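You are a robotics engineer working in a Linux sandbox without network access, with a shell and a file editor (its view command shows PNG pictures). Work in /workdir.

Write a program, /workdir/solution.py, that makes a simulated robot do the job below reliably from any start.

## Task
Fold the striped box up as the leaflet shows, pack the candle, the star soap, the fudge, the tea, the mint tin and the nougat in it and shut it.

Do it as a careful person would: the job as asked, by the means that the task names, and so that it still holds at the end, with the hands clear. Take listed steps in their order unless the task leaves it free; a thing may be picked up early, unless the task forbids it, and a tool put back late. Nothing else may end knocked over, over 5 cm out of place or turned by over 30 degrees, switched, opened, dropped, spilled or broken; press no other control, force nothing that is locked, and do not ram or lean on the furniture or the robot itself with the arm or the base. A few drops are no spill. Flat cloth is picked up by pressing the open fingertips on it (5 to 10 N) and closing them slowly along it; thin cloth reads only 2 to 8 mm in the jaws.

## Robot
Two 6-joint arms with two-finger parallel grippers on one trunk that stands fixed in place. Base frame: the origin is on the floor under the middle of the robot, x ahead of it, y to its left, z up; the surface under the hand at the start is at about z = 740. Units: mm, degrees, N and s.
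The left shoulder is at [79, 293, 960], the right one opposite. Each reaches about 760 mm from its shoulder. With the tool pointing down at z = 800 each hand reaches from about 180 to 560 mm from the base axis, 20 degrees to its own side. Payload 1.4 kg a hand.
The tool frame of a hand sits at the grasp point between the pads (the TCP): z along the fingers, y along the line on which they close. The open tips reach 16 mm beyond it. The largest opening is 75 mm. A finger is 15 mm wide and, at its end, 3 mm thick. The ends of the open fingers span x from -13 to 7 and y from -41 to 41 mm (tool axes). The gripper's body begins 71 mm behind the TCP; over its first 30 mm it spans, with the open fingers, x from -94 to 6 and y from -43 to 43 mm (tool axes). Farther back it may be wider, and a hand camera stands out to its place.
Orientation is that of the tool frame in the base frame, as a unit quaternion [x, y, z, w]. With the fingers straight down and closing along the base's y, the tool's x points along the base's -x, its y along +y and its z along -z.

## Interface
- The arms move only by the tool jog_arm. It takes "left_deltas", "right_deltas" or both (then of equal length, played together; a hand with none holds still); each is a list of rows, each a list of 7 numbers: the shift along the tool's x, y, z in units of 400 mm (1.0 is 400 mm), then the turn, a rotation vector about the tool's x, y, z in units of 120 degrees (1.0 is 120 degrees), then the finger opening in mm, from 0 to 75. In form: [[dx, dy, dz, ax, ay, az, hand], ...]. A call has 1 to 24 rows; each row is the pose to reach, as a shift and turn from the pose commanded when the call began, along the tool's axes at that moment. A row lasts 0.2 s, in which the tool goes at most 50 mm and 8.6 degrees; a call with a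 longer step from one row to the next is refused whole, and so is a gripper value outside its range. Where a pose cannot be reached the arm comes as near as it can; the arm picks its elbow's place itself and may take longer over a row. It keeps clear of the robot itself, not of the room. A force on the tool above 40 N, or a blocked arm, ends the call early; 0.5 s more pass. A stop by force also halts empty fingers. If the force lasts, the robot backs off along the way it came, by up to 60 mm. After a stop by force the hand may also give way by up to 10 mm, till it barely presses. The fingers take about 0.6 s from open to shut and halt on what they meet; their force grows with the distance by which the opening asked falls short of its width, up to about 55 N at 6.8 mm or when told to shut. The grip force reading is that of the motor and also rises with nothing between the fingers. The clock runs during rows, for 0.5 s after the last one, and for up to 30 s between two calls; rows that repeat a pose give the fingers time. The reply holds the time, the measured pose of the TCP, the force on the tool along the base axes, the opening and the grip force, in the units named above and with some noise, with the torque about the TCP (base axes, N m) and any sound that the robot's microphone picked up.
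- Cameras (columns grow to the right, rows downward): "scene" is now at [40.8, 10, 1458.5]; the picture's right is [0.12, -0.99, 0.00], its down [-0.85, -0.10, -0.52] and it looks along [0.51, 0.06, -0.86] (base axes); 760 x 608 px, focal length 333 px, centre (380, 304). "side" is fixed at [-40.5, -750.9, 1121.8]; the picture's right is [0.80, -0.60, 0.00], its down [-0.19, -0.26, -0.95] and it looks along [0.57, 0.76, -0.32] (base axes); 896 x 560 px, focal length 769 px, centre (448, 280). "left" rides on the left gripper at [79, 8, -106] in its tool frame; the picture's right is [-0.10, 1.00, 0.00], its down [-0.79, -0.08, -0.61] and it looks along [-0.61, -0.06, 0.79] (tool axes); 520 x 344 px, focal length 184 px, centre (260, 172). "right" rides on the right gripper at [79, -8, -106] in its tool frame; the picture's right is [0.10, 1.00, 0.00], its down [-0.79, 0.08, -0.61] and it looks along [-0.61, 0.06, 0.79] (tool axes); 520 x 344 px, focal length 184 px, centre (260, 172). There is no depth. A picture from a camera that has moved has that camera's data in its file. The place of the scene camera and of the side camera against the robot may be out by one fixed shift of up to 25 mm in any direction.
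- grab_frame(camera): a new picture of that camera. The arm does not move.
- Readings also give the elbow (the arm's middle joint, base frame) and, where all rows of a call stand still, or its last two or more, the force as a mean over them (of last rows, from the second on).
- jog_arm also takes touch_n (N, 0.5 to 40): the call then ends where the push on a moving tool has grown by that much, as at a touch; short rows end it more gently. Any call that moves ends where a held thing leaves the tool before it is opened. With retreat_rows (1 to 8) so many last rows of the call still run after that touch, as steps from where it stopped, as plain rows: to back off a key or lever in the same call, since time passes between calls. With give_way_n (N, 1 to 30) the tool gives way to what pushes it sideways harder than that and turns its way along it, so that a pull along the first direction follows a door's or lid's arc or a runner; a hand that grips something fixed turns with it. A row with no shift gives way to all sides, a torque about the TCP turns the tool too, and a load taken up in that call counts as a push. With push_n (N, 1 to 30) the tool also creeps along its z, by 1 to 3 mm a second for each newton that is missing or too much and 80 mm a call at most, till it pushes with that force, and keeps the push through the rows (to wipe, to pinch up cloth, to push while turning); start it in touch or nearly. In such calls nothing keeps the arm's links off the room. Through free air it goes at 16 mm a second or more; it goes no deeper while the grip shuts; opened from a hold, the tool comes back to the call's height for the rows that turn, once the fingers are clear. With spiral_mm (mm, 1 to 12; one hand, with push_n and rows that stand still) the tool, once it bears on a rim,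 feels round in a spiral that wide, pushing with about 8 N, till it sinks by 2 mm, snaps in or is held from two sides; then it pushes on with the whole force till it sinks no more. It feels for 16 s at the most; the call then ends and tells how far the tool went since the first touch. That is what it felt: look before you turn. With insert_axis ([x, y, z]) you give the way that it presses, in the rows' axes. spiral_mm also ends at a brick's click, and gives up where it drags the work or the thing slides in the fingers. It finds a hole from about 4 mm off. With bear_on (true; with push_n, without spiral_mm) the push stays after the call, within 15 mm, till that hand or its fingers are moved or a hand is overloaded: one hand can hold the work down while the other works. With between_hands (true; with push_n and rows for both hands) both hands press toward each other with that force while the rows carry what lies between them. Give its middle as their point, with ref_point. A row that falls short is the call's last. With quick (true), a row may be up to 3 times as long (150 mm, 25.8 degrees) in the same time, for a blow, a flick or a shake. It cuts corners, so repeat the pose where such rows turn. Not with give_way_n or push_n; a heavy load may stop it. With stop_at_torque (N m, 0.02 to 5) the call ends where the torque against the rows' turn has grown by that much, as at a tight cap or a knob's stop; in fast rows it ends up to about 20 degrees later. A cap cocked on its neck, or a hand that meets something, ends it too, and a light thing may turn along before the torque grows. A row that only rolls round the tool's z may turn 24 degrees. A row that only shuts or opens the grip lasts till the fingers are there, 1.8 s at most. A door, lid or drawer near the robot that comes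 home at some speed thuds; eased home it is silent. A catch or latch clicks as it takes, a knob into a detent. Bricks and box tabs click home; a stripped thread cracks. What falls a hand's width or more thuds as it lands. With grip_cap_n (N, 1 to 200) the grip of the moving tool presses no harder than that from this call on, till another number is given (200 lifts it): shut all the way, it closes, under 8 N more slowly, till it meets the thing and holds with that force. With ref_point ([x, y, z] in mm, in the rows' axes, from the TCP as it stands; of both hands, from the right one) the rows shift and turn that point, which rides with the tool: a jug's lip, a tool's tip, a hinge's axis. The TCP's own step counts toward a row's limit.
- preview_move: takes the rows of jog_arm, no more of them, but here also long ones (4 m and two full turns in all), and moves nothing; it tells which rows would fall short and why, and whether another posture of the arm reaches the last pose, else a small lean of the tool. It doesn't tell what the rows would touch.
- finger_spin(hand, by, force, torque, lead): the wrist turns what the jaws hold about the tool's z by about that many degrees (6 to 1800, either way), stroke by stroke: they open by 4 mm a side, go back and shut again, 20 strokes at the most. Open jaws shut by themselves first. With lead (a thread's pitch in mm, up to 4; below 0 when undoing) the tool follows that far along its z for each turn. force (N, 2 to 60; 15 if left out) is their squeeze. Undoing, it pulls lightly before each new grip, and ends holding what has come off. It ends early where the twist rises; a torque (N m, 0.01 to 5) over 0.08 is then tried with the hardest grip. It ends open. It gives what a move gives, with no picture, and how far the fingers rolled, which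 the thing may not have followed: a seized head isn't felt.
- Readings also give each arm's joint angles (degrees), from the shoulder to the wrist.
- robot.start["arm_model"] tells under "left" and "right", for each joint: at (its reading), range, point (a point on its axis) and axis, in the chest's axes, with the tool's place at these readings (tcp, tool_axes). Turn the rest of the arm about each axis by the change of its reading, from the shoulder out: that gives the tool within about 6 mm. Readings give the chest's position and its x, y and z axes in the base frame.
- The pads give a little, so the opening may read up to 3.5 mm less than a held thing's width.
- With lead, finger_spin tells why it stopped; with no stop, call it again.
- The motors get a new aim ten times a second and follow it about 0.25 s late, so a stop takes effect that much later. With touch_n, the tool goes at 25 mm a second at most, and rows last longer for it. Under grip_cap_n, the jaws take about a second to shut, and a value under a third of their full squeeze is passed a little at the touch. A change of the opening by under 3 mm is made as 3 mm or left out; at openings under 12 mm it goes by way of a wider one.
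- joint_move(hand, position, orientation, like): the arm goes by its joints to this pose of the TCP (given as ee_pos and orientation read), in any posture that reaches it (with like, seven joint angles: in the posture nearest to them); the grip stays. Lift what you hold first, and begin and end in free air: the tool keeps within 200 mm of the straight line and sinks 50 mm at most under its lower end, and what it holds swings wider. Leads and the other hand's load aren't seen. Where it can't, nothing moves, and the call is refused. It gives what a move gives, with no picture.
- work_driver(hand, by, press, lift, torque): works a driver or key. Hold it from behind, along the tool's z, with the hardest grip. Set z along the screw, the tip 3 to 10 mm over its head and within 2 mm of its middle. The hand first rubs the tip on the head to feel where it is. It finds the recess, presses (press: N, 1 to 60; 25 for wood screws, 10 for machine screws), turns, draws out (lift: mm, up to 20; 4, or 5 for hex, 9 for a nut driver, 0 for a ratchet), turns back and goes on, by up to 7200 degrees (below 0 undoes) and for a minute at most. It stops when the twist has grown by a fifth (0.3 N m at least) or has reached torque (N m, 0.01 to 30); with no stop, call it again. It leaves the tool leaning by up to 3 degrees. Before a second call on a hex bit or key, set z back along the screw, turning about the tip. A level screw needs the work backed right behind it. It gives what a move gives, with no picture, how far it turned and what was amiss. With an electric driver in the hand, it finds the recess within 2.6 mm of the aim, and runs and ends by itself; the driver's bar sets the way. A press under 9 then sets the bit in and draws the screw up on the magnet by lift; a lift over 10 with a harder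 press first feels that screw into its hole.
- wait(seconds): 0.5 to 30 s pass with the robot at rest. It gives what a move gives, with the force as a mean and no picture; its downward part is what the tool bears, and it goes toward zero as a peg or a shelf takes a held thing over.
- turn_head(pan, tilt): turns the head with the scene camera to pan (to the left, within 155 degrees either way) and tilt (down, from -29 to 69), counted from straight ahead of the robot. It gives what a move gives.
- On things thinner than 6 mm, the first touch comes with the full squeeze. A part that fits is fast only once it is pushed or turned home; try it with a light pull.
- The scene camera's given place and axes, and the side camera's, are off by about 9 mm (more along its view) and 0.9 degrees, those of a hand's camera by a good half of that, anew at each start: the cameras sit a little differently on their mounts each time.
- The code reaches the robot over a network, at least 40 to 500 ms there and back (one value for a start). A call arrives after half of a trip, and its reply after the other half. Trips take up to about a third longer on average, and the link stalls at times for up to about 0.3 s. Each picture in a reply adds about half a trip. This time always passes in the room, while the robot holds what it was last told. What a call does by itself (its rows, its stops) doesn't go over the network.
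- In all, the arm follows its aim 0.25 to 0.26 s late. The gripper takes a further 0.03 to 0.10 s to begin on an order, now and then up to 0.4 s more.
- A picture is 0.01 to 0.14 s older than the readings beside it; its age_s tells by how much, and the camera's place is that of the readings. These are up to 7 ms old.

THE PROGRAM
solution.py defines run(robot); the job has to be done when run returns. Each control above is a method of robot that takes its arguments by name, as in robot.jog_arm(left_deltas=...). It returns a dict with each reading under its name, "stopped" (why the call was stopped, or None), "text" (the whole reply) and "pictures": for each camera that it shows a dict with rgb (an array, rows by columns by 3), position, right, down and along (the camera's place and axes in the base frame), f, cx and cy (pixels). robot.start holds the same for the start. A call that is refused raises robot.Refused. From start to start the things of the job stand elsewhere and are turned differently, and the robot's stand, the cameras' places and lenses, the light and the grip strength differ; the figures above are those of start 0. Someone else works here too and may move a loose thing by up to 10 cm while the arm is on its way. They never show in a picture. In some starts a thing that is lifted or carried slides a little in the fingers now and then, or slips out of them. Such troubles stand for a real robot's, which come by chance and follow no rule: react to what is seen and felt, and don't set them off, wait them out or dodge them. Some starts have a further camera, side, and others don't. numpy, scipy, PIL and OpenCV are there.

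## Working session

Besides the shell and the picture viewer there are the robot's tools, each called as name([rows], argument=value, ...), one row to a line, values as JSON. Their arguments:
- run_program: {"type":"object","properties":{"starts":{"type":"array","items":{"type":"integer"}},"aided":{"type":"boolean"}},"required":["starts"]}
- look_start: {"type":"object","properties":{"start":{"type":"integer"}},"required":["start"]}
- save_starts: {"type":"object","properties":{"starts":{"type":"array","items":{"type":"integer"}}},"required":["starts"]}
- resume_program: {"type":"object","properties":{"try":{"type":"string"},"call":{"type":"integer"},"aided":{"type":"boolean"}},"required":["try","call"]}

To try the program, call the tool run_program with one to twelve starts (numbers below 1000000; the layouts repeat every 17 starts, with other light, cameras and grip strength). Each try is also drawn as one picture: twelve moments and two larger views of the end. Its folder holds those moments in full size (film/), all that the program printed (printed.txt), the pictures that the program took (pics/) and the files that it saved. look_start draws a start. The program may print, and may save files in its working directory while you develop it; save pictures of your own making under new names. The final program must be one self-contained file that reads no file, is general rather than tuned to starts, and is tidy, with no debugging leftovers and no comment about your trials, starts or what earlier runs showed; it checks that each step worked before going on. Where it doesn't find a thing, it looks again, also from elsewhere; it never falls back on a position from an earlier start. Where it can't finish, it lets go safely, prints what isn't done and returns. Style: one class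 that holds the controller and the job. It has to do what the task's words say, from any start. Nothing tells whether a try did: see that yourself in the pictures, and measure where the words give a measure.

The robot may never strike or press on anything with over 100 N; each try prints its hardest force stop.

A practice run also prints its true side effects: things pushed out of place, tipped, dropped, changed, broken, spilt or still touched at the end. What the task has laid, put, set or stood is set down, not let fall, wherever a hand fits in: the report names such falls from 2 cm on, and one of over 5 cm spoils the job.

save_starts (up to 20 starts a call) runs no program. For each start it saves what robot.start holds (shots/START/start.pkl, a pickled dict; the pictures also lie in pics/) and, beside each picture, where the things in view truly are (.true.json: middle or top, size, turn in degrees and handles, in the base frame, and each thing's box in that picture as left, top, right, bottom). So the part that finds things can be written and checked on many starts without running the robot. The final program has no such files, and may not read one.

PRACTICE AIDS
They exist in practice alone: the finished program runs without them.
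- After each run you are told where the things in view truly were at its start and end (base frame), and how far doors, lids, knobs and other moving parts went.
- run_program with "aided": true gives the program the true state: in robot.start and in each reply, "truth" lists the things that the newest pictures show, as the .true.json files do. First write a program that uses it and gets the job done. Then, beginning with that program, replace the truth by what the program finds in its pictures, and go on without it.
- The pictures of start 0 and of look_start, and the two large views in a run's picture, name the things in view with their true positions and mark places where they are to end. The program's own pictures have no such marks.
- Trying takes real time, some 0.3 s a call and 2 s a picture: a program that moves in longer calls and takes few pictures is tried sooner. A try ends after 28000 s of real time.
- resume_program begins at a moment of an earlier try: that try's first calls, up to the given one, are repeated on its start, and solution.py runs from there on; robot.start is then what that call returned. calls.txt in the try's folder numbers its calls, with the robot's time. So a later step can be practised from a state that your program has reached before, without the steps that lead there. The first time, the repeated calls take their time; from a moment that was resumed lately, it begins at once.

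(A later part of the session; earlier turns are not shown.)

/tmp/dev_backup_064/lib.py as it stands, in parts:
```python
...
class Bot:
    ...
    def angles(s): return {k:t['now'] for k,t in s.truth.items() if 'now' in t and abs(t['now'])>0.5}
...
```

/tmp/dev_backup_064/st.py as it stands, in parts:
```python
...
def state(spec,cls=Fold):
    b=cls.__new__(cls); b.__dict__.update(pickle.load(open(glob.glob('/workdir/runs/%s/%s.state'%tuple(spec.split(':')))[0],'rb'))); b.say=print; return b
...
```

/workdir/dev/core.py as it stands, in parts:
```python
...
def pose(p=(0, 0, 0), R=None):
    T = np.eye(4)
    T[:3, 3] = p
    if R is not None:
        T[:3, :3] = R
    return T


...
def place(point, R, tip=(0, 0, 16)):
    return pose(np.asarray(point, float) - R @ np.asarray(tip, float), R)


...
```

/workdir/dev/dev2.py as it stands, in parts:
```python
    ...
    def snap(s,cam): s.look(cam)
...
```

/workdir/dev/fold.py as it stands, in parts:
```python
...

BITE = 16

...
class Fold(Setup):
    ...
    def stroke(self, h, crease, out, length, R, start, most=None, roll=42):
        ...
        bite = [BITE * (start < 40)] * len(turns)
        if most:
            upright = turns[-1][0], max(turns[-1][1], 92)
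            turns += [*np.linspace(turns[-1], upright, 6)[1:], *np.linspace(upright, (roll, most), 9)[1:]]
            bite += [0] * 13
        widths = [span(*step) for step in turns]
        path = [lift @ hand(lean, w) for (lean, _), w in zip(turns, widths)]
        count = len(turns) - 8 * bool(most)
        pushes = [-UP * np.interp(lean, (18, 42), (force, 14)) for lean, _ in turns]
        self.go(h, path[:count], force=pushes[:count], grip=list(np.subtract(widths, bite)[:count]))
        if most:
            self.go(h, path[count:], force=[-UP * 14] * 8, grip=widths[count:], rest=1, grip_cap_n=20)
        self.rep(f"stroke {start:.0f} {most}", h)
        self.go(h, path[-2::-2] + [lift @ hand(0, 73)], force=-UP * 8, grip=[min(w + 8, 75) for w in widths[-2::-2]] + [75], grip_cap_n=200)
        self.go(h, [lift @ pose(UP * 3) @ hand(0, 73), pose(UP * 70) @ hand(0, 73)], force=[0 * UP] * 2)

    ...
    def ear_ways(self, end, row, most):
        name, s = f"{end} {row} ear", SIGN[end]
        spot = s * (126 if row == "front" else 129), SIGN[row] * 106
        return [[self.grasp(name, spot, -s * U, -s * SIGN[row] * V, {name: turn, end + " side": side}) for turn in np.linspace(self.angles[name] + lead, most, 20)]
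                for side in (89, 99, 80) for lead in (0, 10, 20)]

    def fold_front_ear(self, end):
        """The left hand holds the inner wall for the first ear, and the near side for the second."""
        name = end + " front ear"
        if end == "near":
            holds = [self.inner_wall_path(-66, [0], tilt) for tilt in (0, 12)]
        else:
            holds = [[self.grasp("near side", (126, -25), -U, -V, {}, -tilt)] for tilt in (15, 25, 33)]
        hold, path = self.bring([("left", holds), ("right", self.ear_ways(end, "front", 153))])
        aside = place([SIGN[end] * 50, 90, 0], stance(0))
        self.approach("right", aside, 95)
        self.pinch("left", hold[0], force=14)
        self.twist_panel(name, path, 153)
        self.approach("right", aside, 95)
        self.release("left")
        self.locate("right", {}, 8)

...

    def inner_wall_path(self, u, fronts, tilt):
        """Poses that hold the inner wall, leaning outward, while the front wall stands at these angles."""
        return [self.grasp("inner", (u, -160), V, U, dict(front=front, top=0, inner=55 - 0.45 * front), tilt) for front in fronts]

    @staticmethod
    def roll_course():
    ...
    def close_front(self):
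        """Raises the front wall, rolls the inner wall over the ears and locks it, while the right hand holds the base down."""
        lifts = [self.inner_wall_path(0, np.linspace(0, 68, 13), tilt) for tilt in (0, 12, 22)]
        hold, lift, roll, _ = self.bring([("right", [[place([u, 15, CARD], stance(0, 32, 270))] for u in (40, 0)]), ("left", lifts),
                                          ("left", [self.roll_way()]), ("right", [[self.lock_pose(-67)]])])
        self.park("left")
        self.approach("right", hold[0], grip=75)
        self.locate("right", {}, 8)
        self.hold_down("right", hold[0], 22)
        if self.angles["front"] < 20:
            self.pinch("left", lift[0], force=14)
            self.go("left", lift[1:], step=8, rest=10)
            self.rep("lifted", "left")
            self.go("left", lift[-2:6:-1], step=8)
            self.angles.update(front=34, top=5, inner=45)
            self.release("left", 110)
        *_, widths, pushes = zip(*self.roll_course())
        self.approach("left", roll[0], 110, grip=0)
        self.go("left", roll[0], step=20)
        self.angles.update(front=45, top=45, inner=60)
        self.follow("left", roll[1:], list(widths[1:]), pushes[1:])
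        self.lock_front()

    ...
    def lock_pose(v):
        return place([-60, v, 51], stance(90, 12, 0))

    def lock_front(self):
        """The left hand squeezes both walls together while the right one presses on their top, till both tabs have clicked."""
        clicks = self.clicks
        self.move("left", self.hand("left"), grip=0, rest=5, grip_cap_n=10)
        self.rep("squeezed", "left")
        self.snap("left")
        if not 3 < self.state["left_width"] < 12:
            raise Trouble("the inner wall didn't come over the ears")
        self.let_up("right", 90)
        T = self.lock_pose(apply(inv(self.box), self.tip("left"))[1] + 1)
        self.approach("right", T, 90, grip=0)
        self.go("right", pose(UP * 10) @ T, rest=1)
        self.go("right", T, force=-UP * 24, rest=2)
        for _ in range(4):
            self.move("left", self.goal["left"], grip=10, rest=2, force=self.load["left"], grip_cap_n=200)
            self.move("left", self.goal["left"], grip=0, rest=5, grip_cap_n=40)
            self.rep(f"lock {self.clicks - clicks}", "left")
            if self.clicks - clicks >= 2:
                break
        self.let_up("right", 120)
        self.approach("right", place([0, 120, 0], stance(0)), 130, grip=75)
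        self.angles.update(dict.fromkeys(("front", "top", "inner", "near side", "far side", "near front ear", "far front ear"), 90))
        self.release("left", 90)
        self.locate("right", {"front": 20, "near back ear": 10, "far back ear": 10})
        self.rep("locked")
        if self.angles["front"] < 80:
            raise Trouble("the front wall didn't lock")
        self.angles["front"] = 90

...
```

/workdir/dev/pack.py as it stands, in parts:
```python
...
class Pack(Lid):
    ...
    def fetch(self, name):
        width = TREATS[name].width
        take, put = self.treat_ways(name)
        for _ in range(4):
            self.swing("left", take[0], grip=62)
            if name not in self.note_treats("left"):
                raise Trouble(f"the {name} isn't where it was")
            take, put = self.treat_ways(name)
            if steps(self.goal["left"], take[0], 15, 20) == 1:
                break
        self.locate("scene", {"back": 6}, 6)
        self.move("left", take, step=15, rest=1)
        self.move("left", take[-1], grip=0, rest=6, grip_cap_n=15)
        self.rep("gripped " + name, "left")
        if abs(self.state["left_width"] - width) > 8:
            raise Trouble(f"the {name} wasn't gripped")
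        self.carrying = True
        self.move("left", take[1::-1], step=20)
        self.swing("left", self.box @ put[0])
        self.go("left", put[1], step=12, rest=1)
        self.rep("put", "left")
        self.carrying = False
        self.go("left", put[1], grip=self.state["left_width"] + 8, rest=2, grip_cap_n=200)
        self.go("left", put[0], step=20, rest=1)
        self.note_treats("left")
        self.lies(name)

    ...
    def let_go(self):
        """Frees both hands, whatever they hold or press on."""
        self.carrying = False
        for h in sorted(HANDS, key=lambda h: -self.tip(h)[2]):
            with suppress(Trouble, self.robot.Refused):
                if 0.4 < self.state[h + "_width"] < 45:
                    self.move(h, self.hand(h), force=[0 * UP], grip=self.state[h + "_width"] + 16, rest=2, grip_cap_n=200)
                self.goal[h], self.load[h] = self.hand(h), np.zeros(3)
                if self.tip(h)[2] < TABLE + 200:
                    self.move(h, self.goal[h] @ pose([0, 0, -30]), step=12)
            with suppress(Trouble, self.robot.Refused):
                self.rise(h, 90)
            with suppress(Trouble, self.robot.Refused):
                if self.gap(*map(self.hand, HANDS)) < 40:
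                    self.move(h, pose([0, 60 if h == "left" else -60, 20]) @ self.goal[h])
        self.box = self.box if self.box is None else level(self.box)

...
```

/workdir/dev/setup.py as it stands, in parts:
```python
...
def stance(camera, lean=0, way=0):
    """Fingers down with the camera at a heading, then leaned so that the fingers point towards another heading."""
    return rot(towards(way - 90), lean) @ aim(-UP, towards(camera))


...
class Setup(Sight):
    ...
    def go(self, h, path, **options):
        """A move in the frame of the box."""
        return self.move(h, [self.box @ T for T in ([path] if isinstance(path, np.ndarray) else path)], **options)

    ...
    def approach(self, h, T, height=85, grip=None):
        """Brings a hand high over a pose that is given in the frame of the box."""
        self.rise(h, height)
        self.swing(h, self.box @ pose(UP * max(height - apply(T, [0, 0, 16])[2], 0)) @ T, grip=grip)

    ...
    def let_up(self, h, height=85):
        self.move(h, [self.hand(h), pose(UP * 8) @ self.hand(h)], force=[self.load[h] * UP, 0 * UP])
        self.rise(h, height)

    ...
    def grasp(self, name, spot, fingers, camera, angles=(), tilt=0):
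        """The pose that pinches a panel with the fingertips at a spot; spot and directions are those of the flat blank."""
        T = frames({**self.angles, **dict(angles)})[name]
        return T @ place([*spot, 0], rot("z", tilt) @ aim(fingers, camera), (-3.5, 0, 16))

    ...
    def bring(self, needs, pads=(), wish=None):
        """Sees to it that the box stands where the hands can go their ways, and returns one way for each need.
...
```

```bash
cd /workdir/dev && python - <<'EOF_PY'
p='fold.py'; s=open(p).read()
a=s.index('        """The left hand holds the inner wall for the first'); b=s.index('        hold, path = self.bring([("left", holds), ("right", self.ear_ways(end, "front"')
s=s[:a]+'''        """The left hand holds the box by the inner wall meanwhile."""
        name = end + " front ear"
        holds = [[self.grasp("inner", (-68, -160), V, U, dict(inner=42), tilt)] for tilt in (0, 8)]
'''+s[b:]
s=s.replace('''    def inner_wall_path(self, u, fronts, tilt):
        """Poses that hold the inner wall, leaning outward, while the front wall stands at these angles."""
        return [self.grasp("inner", (u, -160), V, U, dict(front=front, top=0, inner=55 - 0.45 * front), tilt) for front in fronts]

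''','')
s=s.replace('''        lifts = [self.inner_wall_path(0, np.linspace(0, 68, 13), tilt) for tilt in (0, 12, 22)]
''','''        lifts = [[self.grasp("inner", (0, -160), V, U, dict(front=front, top=0, inner=55 - 0.45 * front), tilt) for front in np.linspace(0, 68, 13)] for tilt in (0, 12, 22)]
''')
s=s.replace("return place([-60, v, 51], stance(90, 12, 0))","return place([-55, v, 52], stance(0, 55, 270), (-5, -11.5, -2))")
s=s.replace('''        self.approach("right", T, 90, grip=0)
        self.go("right", pose(UP * 10) @ T, rest=1)
        self.go("right", T, force=-UP * 24, rest=2)
''','''        self.approach("right", T, 80, grip=0)
        self.go("right", pose(UP * 10) @ T, rest=1)
        self.snap("left")
        self.go("right", [T, T], force=[-UP * 8, -UP * 20], rest=2)
        self.rep("pressing")
''')
s=s.replace('''        self.let_up("right", 120)
        self.approach("right", place([0, 120, 0], stance(0)), 130, grip=75)''','''        self.let_up("right", 80)
        self.approach("right", place([0, 120, 0], stance(0)), 130, grip=75)''').replace('''        self.let_up("right", 90)
        T = self.lock_pose''','''        self.let_up("right", 80)
        T = self.lock_pose''')
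s=s.replace('''        pushes = [-UP * np.interp(lean, (18, 42), (force, 14)) for lean, _ in turns]
        self.go(h, path[:count], force=pushes[:count], grip=list(np.subtract(widths, bite)[:count]))
        if most:
            self.go(h, path[count:], force=[-UP * 14] * 8, grip=widths[count:], rest=1, grip_cap_n=20)''','''        pushes = [self.box[:3, :3] @ (out * sin(0.45 * lean) - UP * cos(0.45 * lean)) * np.interp(lean, (12, 42), (force, 0.75 * force)) for lean, _ in turns]
        self.go(h, path[:count], force=pushes[:count], grip=list(np.subtract(widths, bite)[:count]), rest=0 if most else 8)
        if most:
            self.go(h, path[count:], force=[-UP * 14] * 8, grip=widths[count:], rest=1, grip_cap_n=20)''')
s=s.replace("BITE = 16","BITE = 12")
open(p,'w').write(s)
p='pack.py'; s=open(p).read()
s=s.replace('''        self.carrying = False
        for h in sorted''','''        opening, self.carrying = 12 if self.carrying else 55, False
        for h in sorted''').replace('grip=self.state[h + "_width"] + 16, rest=2','grip=self.state[h + "_width"] + opening, rest=4')
open(p,'w').write(s)
EOF_PY
python lint.py | grep -v top
```

```text
pack unused attempt
pack unused agenda
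```

resume_program(try="066_start10", call=109, aided=true)

```text
start 10: the program ran to its end; ended at 919 s after 361 calls; force stops 0; side effects: none; picture: runs/068_start10/film.png
truly, at the start (base frame, mm): striped box middle [390.0, -81.0, 741.0], turned -157.0 degrees; candle middle [294.0, 249.0, 760.0], turned 37.0 degrees; striped box inside top [391.0, -82.0, 742.0], turned -157.0 degrees; star soap middle [352.0, 289.0, 758.0], turned 24.0 degrees; fudge middle [338.0, 182.0, 760.0], turned 120.0 degrees; tea middle [396.0, 220.0, 760.0], turned 39.0 degrees; mint tin middle [381.0, 115.0, 760.0], turned 21.0 degrees; nougat middle [440.0, 153.0, 760.0], turned 127.0 degrees; striped box right front ear middle [245.0, -38.0, 741.0], turned to -0.0 degrees (shut 90.0, open 0.0); striped box front wall middle [352.0, 7.0, 741.0], turned to -0.1 degrees (shut 90.0, open 0.0); striped box wall top middle [341.0, 33.0, 741.0], turned to 0.0 degrees (shut 90.0, open 0.0); striped box inner wall middle [330.0, 59.0, 741.0], turned to 0.0 degrees (shut 90.0, open 0.0); striped box right side middle [283.0, -127.0, 741.0], turned to -0.0 degrees (shut 90.0, open 0.0); treats board middle [367.0, 201.0, 746.0], turned 33.0 degrees; striped box left front ear middle [459.0, 54.0, 741.0], turned to -0.0 degrees (shut 90.0, open 0.0); striped box right back ear middle [321.0, -214.0, 741.0], turned to -0.0 degrees (shut 90.0, open 0.0)
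truly, at the end (base frame, mm): striped box middle [408.0, -236.0, 747.0], turned 178.0 degrees; candle middle [294.0, 248.0, 759.0], turned 37.0 degrees; striped box inside top [408.0, -237.0, 748.0], turned 178.0 degrees; star soap middle [352.0, 289.0, 758.0], turned 24.0 degrees; fudge middle [337.0, 181.0, 758.0], turned 120.0 degrees; tea middle [396.0, 219.0, 759.0], turned 39.0 degrees; mint tin middle [381.0, 115.0, 758.0], turned 21.0 degrees; nougat middle [439.0, 153.0, 758.0], turned 127.0 degrees; striped box right lid wing middle [296.0, -423.0, 745.0], turned to 0.1 degrees (shut 90.0, open 0.0); treats board middle [367.0, 200.0, 744.0], turned 33.0 degrees; striped box lid flap middle [401.0, -511.0, 742.0], turned to 1.5 degrees (shut 90.0, open 0.0); striped box lid middle [403.0, -423.0, 745.0], turned to 1.5 degrees (shut 90.0, open 0.0); striped box right back ear middle [336.0, -300.0, 784.0], turned to 85.6 degrees (shut 90.0, open 0.0); striped box back wall middle [406.0, -331.0, 750.0], turned to -9.0 degrees (shut 90.0, open 0.0); striped box left lid wing middle [510.0, -429.0, 745.0], turned to 0.1 degrees (shut 90.0, open 0.0); striped box left back ear middle [474.0, -309.0, 782.0], turned to 76.4 degrees (shut 90.0, open 0.0)
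truly, parts that move: striped box right front ear turns from 90 (shut) to 0 (open) degrees: -0 at the start, -23.3 to 152.4 on the way, 80.7 at the end; striped box front wall turns from 90 (shut) to 0 (open) degrees: -0.1 at the start, -1.6 to 90.5 on the way, 16.3 at the end; striped box wall top turns from 90 (shut) to 0 (open) degrees: 0 at the start, -0.4 to 72.1 on the way, 12.8 at the end; striped box inner wall turns from 90 (shut) to 0 (open) degrees: 0 at the start, 0 to 128.9 on the way, 59.3 at the end; striped box right side turns from 90 (shut) to 0 (open) degrees: -0 at the start, -0 to 150.9 on the way, 75.7 at the end; striped box left front ear turns from 90 (shut) to 0 (open) degrees: -0 at the start, -8.5 to 153.3 on the way, 83.7 at the end; striped box right back ear turns from 90 (shut) to 0 (open) degrees: -0 at the start, -23.7 to 154.6 on the way, 85.6 at the end; striped box left side turns from 90 (shut) to 0 (open) degrees: 64.6 at the start, 62.7 to 144.8 on the way, 81.6 at the end
```

```bash
cd /workdir; dev/L 068 180 | grep -v -E "pinched|see right (0.9|1.0)|twisted"; dev/M 068 4 0.6 -12:
```

```text
068_start10
109 263s bring [371.5 -231.6 740. ] -157.4 [368. -232. 740.] 195.0 38.4879
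127 295s stroke -1 None tip [102.3 -0.8 20.4] e [3.1 -0.8 -5.7] F [3. 2. 7.] w 51.1 0.1 ns=6 fs=64 [383 -170 0 y-178 t0]
138 312s stroke 5 None tip [102.9 -1.3 20. ] e [4.4 -1.3 -4.9] F [4. 2. 6.] w 49.2 0.0 ns=13 fs=64 [388 -171 0 y-179 t0]
148 328s stroke 14 None tip [102.3 -1.6 19.8] e [6. -1.6 -4.5] F [4. 1. 6.] w 47.5 5.3 ns=45 fs=64 [397 -171 0 y-180 t0]
158 344s stroke 15 None tip [102.1 -1.4 19.3] e [6.5 -1.4 -4.2] F [4. 1. 6.] w 48.0 3.7 ns=55 fs=64 [405 -172 0 y180 t0]
168 361s stroke 21 None tip [99.8 -0.6 19.6] e [6.5 -0.6 -3.2] F [3. 1. 8.] w 45.4 6.7 ns=58 fs=64 [415 -173 0 y179 t0]
179 377s stroke 28 130 tip [78.4 0.1 6.8] e [1.9 0.1 -2.8] F [5. 1. 8.] w 16.8 0.1 ns=122 fs=63 [419 -174 0 y179 t0]
183 382s DONE raise the near side ns=61 fs=63 [419 -174 0 y179 t0]
199 404s pushed over tip [64.3 1.6 19.6] e [3.6 1.6 0.1] F [6. 0. 8.] w 0.0 43.7 nfe=-23 ns=151 nbe=-24 fs=63 [419 -174 0 y179 t0]
215 426s pushed over tip [-66.9 -0.6 19.5] e [-2.1 -0.6 -0.9] F [-5. -0. 3.] w 0.0 38.9 nfe=-8 ns=86 ffe=-8 nbe=-8 fbe=-9 fs=145 [419 -174 0 y179 t0]
221 433s DONE set the sides upright nfe=-8 ns=86 nbe=-8 fs=83 [419 -174 0 y179 t0]
230 448s stroke 3 None tip [39.4 -132.6 17. ] e [-0.6 -0.2 -4.9] F [1. -1. 12.] w 49.2 0.1 nfe=-8 inner=6 ns=86 nbe=-8 fs=83 [420 -181 0 y179 t0]
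239 464s stroke 9 None tip [39.6 -133. 16.8] e [-0.4 -1.7 -4.6] F [0. -2. 11.] w 48.5 0.1 nfe=-8 inner=8 ns=86 nbe=-8 fs=83 [420 -188 0 y179 t0]
248 479s stroke 10 None tip [39.3 -132.7 17.9] e [-0.7 -1.7 -3.3] F [1. -1. 12.] w 49.2 3.2 nfe=-8 top=7 inner=41 ns=86 nbe=-8 fs=83 [421 -200 0 y180 t0]
257 494s stroke 15 None tip [40.1 -132.8 17.6] e [0.1 -3.6 -3. ] F [1. -2. 11.] w 49.0 4.4 nfe=-8 top=10 inner=51 ns=86 nbe=-8 fs=83 [422 -207 0 y180 t0]
266 509s stroke 25 None tip [41.8 -121.2 13.8] e [1.8 3.2 -5. ] F [-1. 4. 15.] w 39.6 0.1 nfe=-8 top=11 ns=86 nbe=-8 fs=83 [422 -209 0 y180 t0]
270 513s DONE bend the inner wall nfe=-8 top=3 inner=47 ns=86 nbe=-8 fs=83 [422 -209 0 y180 t0]
290 559s DONE fold the near front ear nfe=84 inner=41 nbe=-8 fs=83 [422 -209 0 y180 t0]
309 603s DONE fold the far front ear nfe=84 inner=41 ffe=85 nbe=-8 fs=82 [421 -210 0 y180 t0]
309 603s bring [401.6 -274.1 740. ] 179.0 [392. -240. 740.] 195.0 79.0824
327 647s lifted tip [1.8 -91. 84.6] e [-1.4 -1.5 -1.2] F [2. -6. -3.] w 1.7 15.0 nfe=86 front=65 inner=27 ns=85 ffe=85 nbe=-8 fs=82 [411 -176 0 y-179 t0]
346 671s # ['stopped in row 1 (left hand): the held thing left the tool; the commanded pose is now the measured one']
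350 675s # ['stopped in row 1 (left hand): the held thing left the tool; the commanded pose is now the measured one']
354 680s squeezed tip [48.4 -66.9 28.6] e [-0.9 0.6 -0.4] F [1. -1. 0.] w 5.8 14.0 top=53 inner=126 nbe=-8 fs=82 [412 -177 0 y-179 t0]
361 686s pressing tip [-47.8 -82.5 43.5] e [2.2 5.8 -7.6] F [0. 1. 21.] w 0.0 41.2 top=55 inner=124 nbe=-8 [411 -177 1 y-179 t1]
363 689s lock 0 tip [49.4 -66.9 28.2] e [0.1 0.6 -0.8] F [-1. 1. 0.] w 5.8 34.8 top=69 inner=111 nbe=-8 [412 -177 1 y-179 t1]
365 693s lock 0 tip [50.1 -66.3 28.1] e [0.8 1.2 -0.9] F [0. -0. -0.] w 5.8 35.6 top=72 inner=108 nbe=-8 [412 -177 1 y-179 t1]
367 696s lock 0 tip [50.1 -66.2 27.8] e [0.8 1.3 -1.2] F [1. -2. -0.] w 5.8 34.9 top=69 inner=111 nbe=-8 [412 -177 1 y-178 t1]
369 700s lock 0 tip [49.8 -65.8 27.7] e [0.5 1.7 -1.3] F [1. -2. 0.] w 5.8 35.8 top=69 inner=111 nbe=-8 [412 -177 1 y-178 t1]
377 709s see right 0.59 110 [-5.3 -51.9 -0. ] -7.8 front 90>53~6(89) nbe -10>-10~10(-8) fbe -4>-8~3(-1)
377 709s locked tip [-0.2 119.4 129.2] e [-0.2 -0.6 -0.8] F [-3. -1. -1.] w 74.9 0.0 top=53 inner=102 nbe=-8 [398 -165 42 y-177 t10]
377 709s DONE close the front wall top=53 inner=102 nbe=-8 [398 -165 42 y-177 t10]
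382 726s TROUBLE the right hand didn't get the card top=53 inner=126 nbe=-8 lid=-6 back=-19 fbe=-48 [395 -194 41 y168 t33]
391 740s see scene 0.61 236 [-3.1 -17.6 -0.4] -11.8 fbe -4>-9~4(-36)
393 747s see right 0.88 75 [6.9 34.6 -0.1] -1.6 fbe -9>-29~20(-36)
393 747s bring [368.9 -254.8 740. ] 167.0 [368. -256. 740.] 195.0 103.140015
401 765s see right 0.48 81 [1.6 -27.2 0.3] -0.8
413 796s see right 0.63 97 [-17. 15.7 -0. ] 4.9
415 799s DONE fold the far back ear nfe=85 front=46 top=39 inner=74 nbe=-8 lid=3 back=-6 fbe=77 fs=84 [397 -212 2 y-174 t2]
427 829s see right 0.38 71 [1.6 -10.7 0.5] -2.7
429 832s DONE fold the near back ear front=34 top=39 inner=75 ffe=85 nbe=86 lid=3 back=-9 fbe=77 fs=85 [397 -240 6 y-178 t5]
433 841s # ['stopped in row 1 (left hand): the held thing left the tool; the commanded pose is now the measured one']
436 844s tow [380. -200.] 180.0
444 860s TROUBLE the right hand didn't get the card nfe=81 front=5 inner=48 ns=76 ffe=84 nbe=86 lid=3 back=-9 fbe=76 fs=82 [410 -261 6 y179 t5]
450 870s see scene 0.62 228 [-13. 63.1 0.5] -1.9 back 0>-2~1(-9)
452 877s see right 0.60 108 [-0.2 -71.1 0.2] 0.1 back -2>17~1(-9)
463 905s TROUBLE the right hand didn't get the card nfe=81 front=10 top=6 inner=40 ns=76 ffe=84 nbe=86 flap=2 back=-9 fbe=76 fs=82 [408 -236 10 y178 t5]
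469 915s see scene 0.55 213 [0.7 -7.1 0.1] -0.4 back 17>37~3(-9)
469 915s TROUBLE the box wasn't found nfe=81 front=16 top=13 inner=59 ns=76 ffe=84 nbe=86 back=-9 fbe=76 fs=82 [408 -236 6 y178 t5]
470 915s see scene 0.52 209 [0.4 -6.9 0.1] -0.4 back 17>33~1(-9)
470 915s TROUBLE the box wasn't found nfe=81 front=16 top=13 inner=59 ns=76 ffe=84 nbe=86 back=-9 fbe=76 fs=82 [408 -236 6 y178 t5]
470 915s | dev2 44, in run | dev2 53, in job | pack 144, i
12
```

View /workdir/v/m.png

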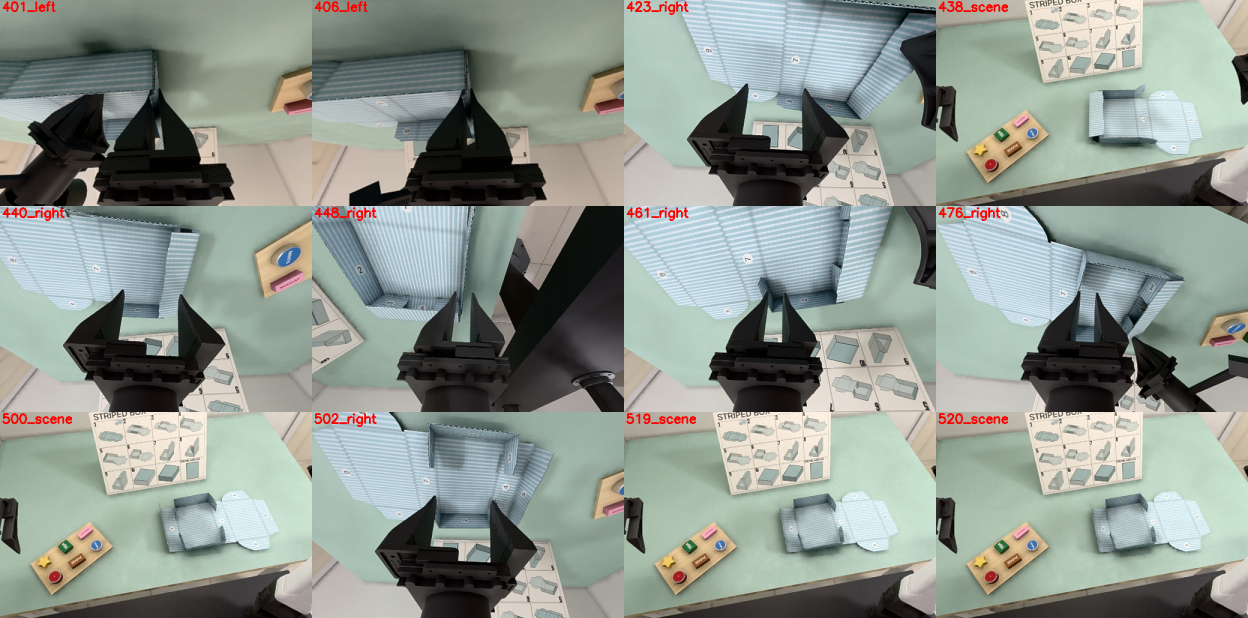

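```bash
cd /workdir; wc -l dev/*.py; cat dev/core.py
```

```text
    26 dev/cal0.py
    27 dev/cal1.py
    31 dev/cal2.py
    57 dev/cal3.py
    61 dev/cal4.py
   253 dev/core.py
    54 dev/dev2.py
    46 dev/dv.py
    16 dev/ev.py
    24 dev/evfit.py
   253 dev/fold.py
    16 dev/lg.py
   110 dev/lib.py
   154 dev/lid.py
    24 dev/lint.py
    84 dev/model.py
    18 dev/mont.py
    23 dev/off.py
    23 dev/ov.py
   173 dev/pack.py
   403 dev/setup.py
   312 dev/sight.py
    28 dev/st.py
    21 dev/treats.py
  2237 total
import re
from contextlib import suppress

import cv2
import numpy as np
from scipy.spatial.transform import Rotation

HANDS = ("left", "right")
DOWN = np.diag([-1.0, 1.0, -1.0])
JOINTS = [0, 1, 3, 4, 5, 6]
STIFFNESS = np.array([220.0, 350.0, 190.0, 22.0, 14.0, 11.0])
SAG = np.array([0.0, 0.08, 0.03, 0.55, 0.9, 0.0])


def pose(p=(0, 0, 0), R=None):
    T = np.eye(4)
    T[:3, 3] = p
    if R is not None:
        T[:3, :3] = R
    return T


def unit(v):
    v = np.asarray(v, float)
    return v / np.linalg.norm(v, axis=-1, keepdims=True)


def rot(axis, degrees):
    axis = np.eye(3)["xyz".index(axis)] if isinstance(axis, str) else unit(axis)
    return cv2.Rodrigues(axis * np.radians(degrees))[0]


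def rotvec(R):
    return np.degrees(Rotation.from_matrix(R).as_rotvec())


def inv(T):
    return pose(-T[:3, :3].T @ T[:3, 3], T[:3, :3].T)


def apply(T, points):
    return np.asarray(points, float) @ T[:3, :3].T + T[:3, 3]


def about(point, axis, degrees):
    R = rot(axis, degrees)
    return pose(np.asarray(point, float) - R @ point, R)


def twist(x):
    return pose(x[:3], cv2.Rodrigues(np.radians(np.asarray(x[3:6], float)))[0])


def blend(A, B, share):
    turn = Rotation.from_matrix(A[:3, :3].T @ B[:3, :3]).as_rotvec() * share
    return pose(A[:3, 3] + share * (B[:3, 3] - A[:3, 3]), A[:3, :3] @ cv2.Rodrigues(turn)[0])


def steps(A, B, shift, turn):
    D = inv(A) @ B
    return int(np.ceil(max(np.linalg.norm(D[:3, 3]) / shift, np.linalg.norm(rotvec(D[:3, :3])) / turn, 0.01)))


def aim(fingers, camera):
    z = unit(fingers)
    x = unit(np.asarray(camera, float) - z * (z @ camera))
    return np.c_[x, np.cross(z, x), z]


def place(point, R, tip=(0, 0, 16)):
    return pose(np.asarray(point, float) - R @ np.asarray(tip, float), R)


def sin(degrees):
    return np.sin(np.radians(degrees))


def cos(degrees):
    return np.cos(np.radians(degrees))


class Trouble(Exception):
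    pass


class Core:
    def __init__(self, robot, model=None):
        self.robot = robot
        self.state = robot.start
        self.clicks = 0
        self.carrying = False
        model = model or robot.start["arm_model"]
        self.arm = {h: self.read_arm(model[h], robot.start["chest position"]) for h in HANDS}
        self.offset = {h: np.zeros(6) for h in HANDS}
        self.sent = {h: self.reading(h) for h in HANDS}
        self.grip = {h: 75.0 for h in HANDS}
        self.load = {h: np.zeros(3) for h in HANDS}
        self.goal = {h: self.hand(h) for h in HANDS}

    @staticmethod
    def read_arm(model, chest):
        at = np.array(model["at"])[JOINTS]
        p = np.array(model["point"])[JOINTS] + [0, 0, round(chest[2], -1)]
        axes = unit(np.array(model["axis"])[JOINTS])
        wrist = p[5] + axes[5] * ((p[4] - p[5]) @ axes[5])
        out = unit(np.r_[p[3, :2] - p[0, :2], 0])
        fore = p[3] - p[2]
        tcp = np.array(model["tcp"]) + [0, 0, round(chest[2], -1)]
        return dict(base=np.r_[p[0, :2], p[1, 2]], shoulder=(p[1] - p[0]) @ out,
                    upper=np.linalg.norm(p[2] - p[1]), fore=np.linalg.norm(fore),
                    kink=np.degrees(np.arctan2(fore @ out, fore[2])) - at[1] - at[2],
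                    neck=np.linalg.norm(wrist - p[3]), wrist=np.array(model["tool_axes"]) @ (wrist - tcp),
                    range=np.array(model["range"])[JOINTS])

    def chain(self, h, q):
        a = self.arm[h]
        out, left, up = np.array([cos(q[0]), sin(q[0]), 0]), np.array([-sin(q[0]), cos(q[0]), 0]), np.array([0, 0, 1.0])
        lean = lambda angle: sin(angle) * out + cos(angle) * up
        pitch = q[1] + q[2] + q[3]
        shoulder = a["base"] + a["shoulder"] * out
        elbow = shoulder + a["upper"] * lean(q[1])
        knuckle = elbow + a["fore"] * lean(q[1] + q[2] + a["kink"])
        wrist = knuckle + a["neck"] * lean(pitch)
        z = lean(pitch) * sin(q[4]) + left * cos(q[4])
        x = lean(pitch + 90) * cos(q[5]) + np.cross(z, lean(pitch + 90)) * sin(q[5])
        R = np.c_[x, np.cross(z, x), z]
        return (pose(wrist - R @ a["wrist"], R), np.array([a["base"], shoulder, elbow, knuckle, wrist, wrist]),
                np.array([up, left, left, left, lean(pitch + 90), z]))

    def solve(self, h, T):
        a = self.arm[h]
        w = apply(T, a["wrist"]) - a["base"]
        turn = np.degrees(np.arctan2(w[1], w[0]))
        out, left = np.array([cos(turn), sin(turn), 0]), np.array([-sin(turn), cos(turn), 0])
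        x, z = T[:3, 0], T[:3, 2]
        pitch = np.degrees(np.arctan2(z @ out, z[2])) % 360
        r, s = w @ out - a["shoulder"] - a["neck"] * sin(pitch), w[2] - a["neck"] * cos(pitch)
        c = (r * r + s * s - a["upper"] ** 2 - a["fore"] ** 2) / (2 * a["upper"] * a["fore"])
        bend = np.degrees(np.arccos(np.clip(c, -1, 1))) - 100 * max(c - 0.94, 0) * 10
        lift = np.degrees(np.arctan2(r, s) - np.arctan2(a["fore"] * sin(bend), a["upper"] + a["fore"] * cos(bend)))
        e = cos(pitch) * out - sin(pitch) * np.array([0, 0, 1.0])
        roll = np.degrees(np.arctan2(x @ np.cross(z, e), x @ e))
        elbow = bend - a["kink"]
        return np.array([turn, lift, elbow, pitch - lift - elbow, np.degrees(np.arccos(np.clip(z @ left, -1, 1))), roll])

    def margin(self, h, q):
        limits = self.arm[h]["range"]
        return min(np.minimum(q - limits[:, 0], limits[:, 1] - q).min(), q[2] + self.arm[h]["kink"] - 20)

    def torques(self, h, q, force):
        T, points, axes = self.chain(h, q)
        masses = [(1, points[1:3].mean(0), 1.3), (2, points[2:4].mean(0), 1.0), (4, points[4], 0.85), (5, apply(T, [-40, 0, -90]), 0.65)]
        weight = sum(np.where(np.arange(6) <= j, (np.cross(c - points, [0, 0, -9.8 * m]) * axes).sum(1), 0) for j, c, m in masses)
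        return weight / 1000, (np.cross(apply(T, [0, 0, 16]) - points, force) * axes).sum(1) / 1000

    def true_pose(self, h, read, offset=None):
        q = self.solve(h, read)
        return self.chain(h, q + (self.offset[h] if offset is None else offset) + SAG * self.torques(h, q, np.zeros(3))[0])[0]

    def command(self, h, T, force):
        q = self.solve(h, T)
        weight, push = self.torques(h, q, force)
        q = q - self.offset[h] - SAG * weight + np.degrees(push / STIFFNESS)
        return self.chain(h, q)[0], q

    def within_reach(self, h, T, force):
        """The command for a true pose; at the edge of its reach the hand turns about its fingertips as little as need be."""
        for turn in range(0, 31, 2):
            for axis in np.r_[np.eye(3), -np.eye(3)]:
                C, q = self.command(h, about(apply(T, [0, 0, 16]), axis, turn) @ T, force)
                if self.margin(h, q) > 0.5:
                    return C
        raise Trouble(f"the {h} hand can't reach {T[:3, 3].round()}")

    def reading(self, h):
        return pose(self.state[h + "_ee_pos"], Rotation.from_quat(self.state[h + "_orientation"]).as_matrix())

    def hand(self, h):
        return self.true_pose(h, self.reading(h))

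    def force(self, h):
        return np.array(self.state.get(h + "_mean force", self.state[h + "_wrist_force"]))

    def call(self, name, **args):
        reply = getattr(self.robot, name)(**args)
        if "t" in reply:
            self.state = reply
            self.clicks += sum(line.count("click") for line in reply["text"].splitlines() if line.startswith("heard"))
        return reply

    def play(self, rows, grips=None, **options):
        """Runs lists of commanded poses, one list a hand. Raises Trouble where they are cut short."""
        count = max(map(len, rows.values()))
        fill = lambda items: list(items) + list(items[-1:]) * (count - len(items))
        todo = {h: list(zip(fill(poses), fill((grips or {}).get(h) or [self.grip[h]]))) for h, poses in rows.items()}
        while any(todo.values()):
            gap, args = max(steps(self.sent[h], todo[h][0][0], 49, 8.5) for h in rows), {}
            for h in rows:
                T, width = todo[h][0]
                todo[h] = [(blend(self.sent[h], T, k / gap), width) for k in range(1, gap)] + todo[h]
                deltas = [(inv(self.sent[h]) @ T, width) for T, width in todo[h][:24]]
                args[h + "_deltas"] = [[*map(float, D[:3, 3] / 400), *map(float, rotvec(D[:3, :3]) / 120), float(np.clip(w, 0, 75))] for D, w in deltas]
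            reply = self.call("jog_arm", **args, **options)
            why = reply["stopped"] or next((line for line in reply["text"].splitlines() if "out of reach" in line or "blocked" in line), None)
            for h in rows:
                T, self.grip[h] = todo[h][:24][-1]
                self.sent[h] = self.reading(h) if why else T
            for h in HANDS if why else ():
                self.sync(h)
            done = 24
            if why and "held thing left" in why and not self.carrying:
                done = min(int(re.search(r"row (\d+)", reply["text"]).group(1)), *map(len, todo.values())) - 1
            elif why:
                for h in rows:
                    self.goal[h], self.load[h], self.grip[h] = self.true_pose(h, self.sent[h]), np.zeros(3), self.state[h + "_width"]
                raise Trouble(why)
            todo = {h: left[done:] for h, left in todo.items()}
        return reply

    def plan(self, h, path, grip=None, force=None, step=40, turn=7.5):
        """Rows through true poses in straight lines; grip and force (the push, base axes) hold for the end or for each pose."""
        path = [path] if isinstance(path, np.ndarray) and path.ndim == 2 else list(path)
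        force = np.zeros(3) if force is None else np.asarray(force, float)
        forces = force if force.ndim == 2 else np.linspace(self.load[h], force, len(path) + 1)[1:]
        gradual = np.ndim(grip) > 0
        grips = grip if gradual else [self.grip[h] if grip is None else grip] * len(path)
        rows, widths = [self.sent[h]], []
        last, push, width = self.goal[h], self.load[h], self.grip[h]
        for T, next_push, next_width in zip(path, forces, grips):
            count = steps(last, T, step, turn)
            for share in np.arange(1, count + 1) / count:
                C = self.within_reach(h, blend(last, T, share), push + share * (next_push - push))
                parts = steps(rows[-1], C, 48, 8.4)
                rows += [blend(rows[-1], C, k / parts) for k in range(1, parts + 1)]
                widths += [width + share * (next_width - width) if gradual else next_width] * parts
            last, push, width = T, next_push, next_width
        self.goal[h], self.load[h] = last, push
        return rows[1:], widths

    def move(self, h, path, grip=None, force=None, step=40, turn=7.5, rest=0, **options):
        rows, widths = self.plan(h, path, grip, force, step, turn)
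        return self.play({h: rows + rows[-1:] * rest}, {h: widths}, **options)

    def arc(self, h, stops):
        """The poses that a hand passes as it goes by its joints from one true pose through the others."""
        joints = [self.solve(h, T) for T in stops]
        return [self.chain(h, q)[0] for a, b in zip(joints, joints[1:]) for q in np.linspace(a, b, int(abs(b - a).max() / 6) + 2)[1:]]

    def sync(self, h):
        """Makes the robot's commanded pose the one that the program keeps."""
        T = self.sent[h]
        with suppress(self.robot.Refused):
            self.call("joint_move", hand=h, position=T[:3, 3].tolist(), orientation=Rotation.from_matrix(T[:3, :3]).as_quat().tolist())
```

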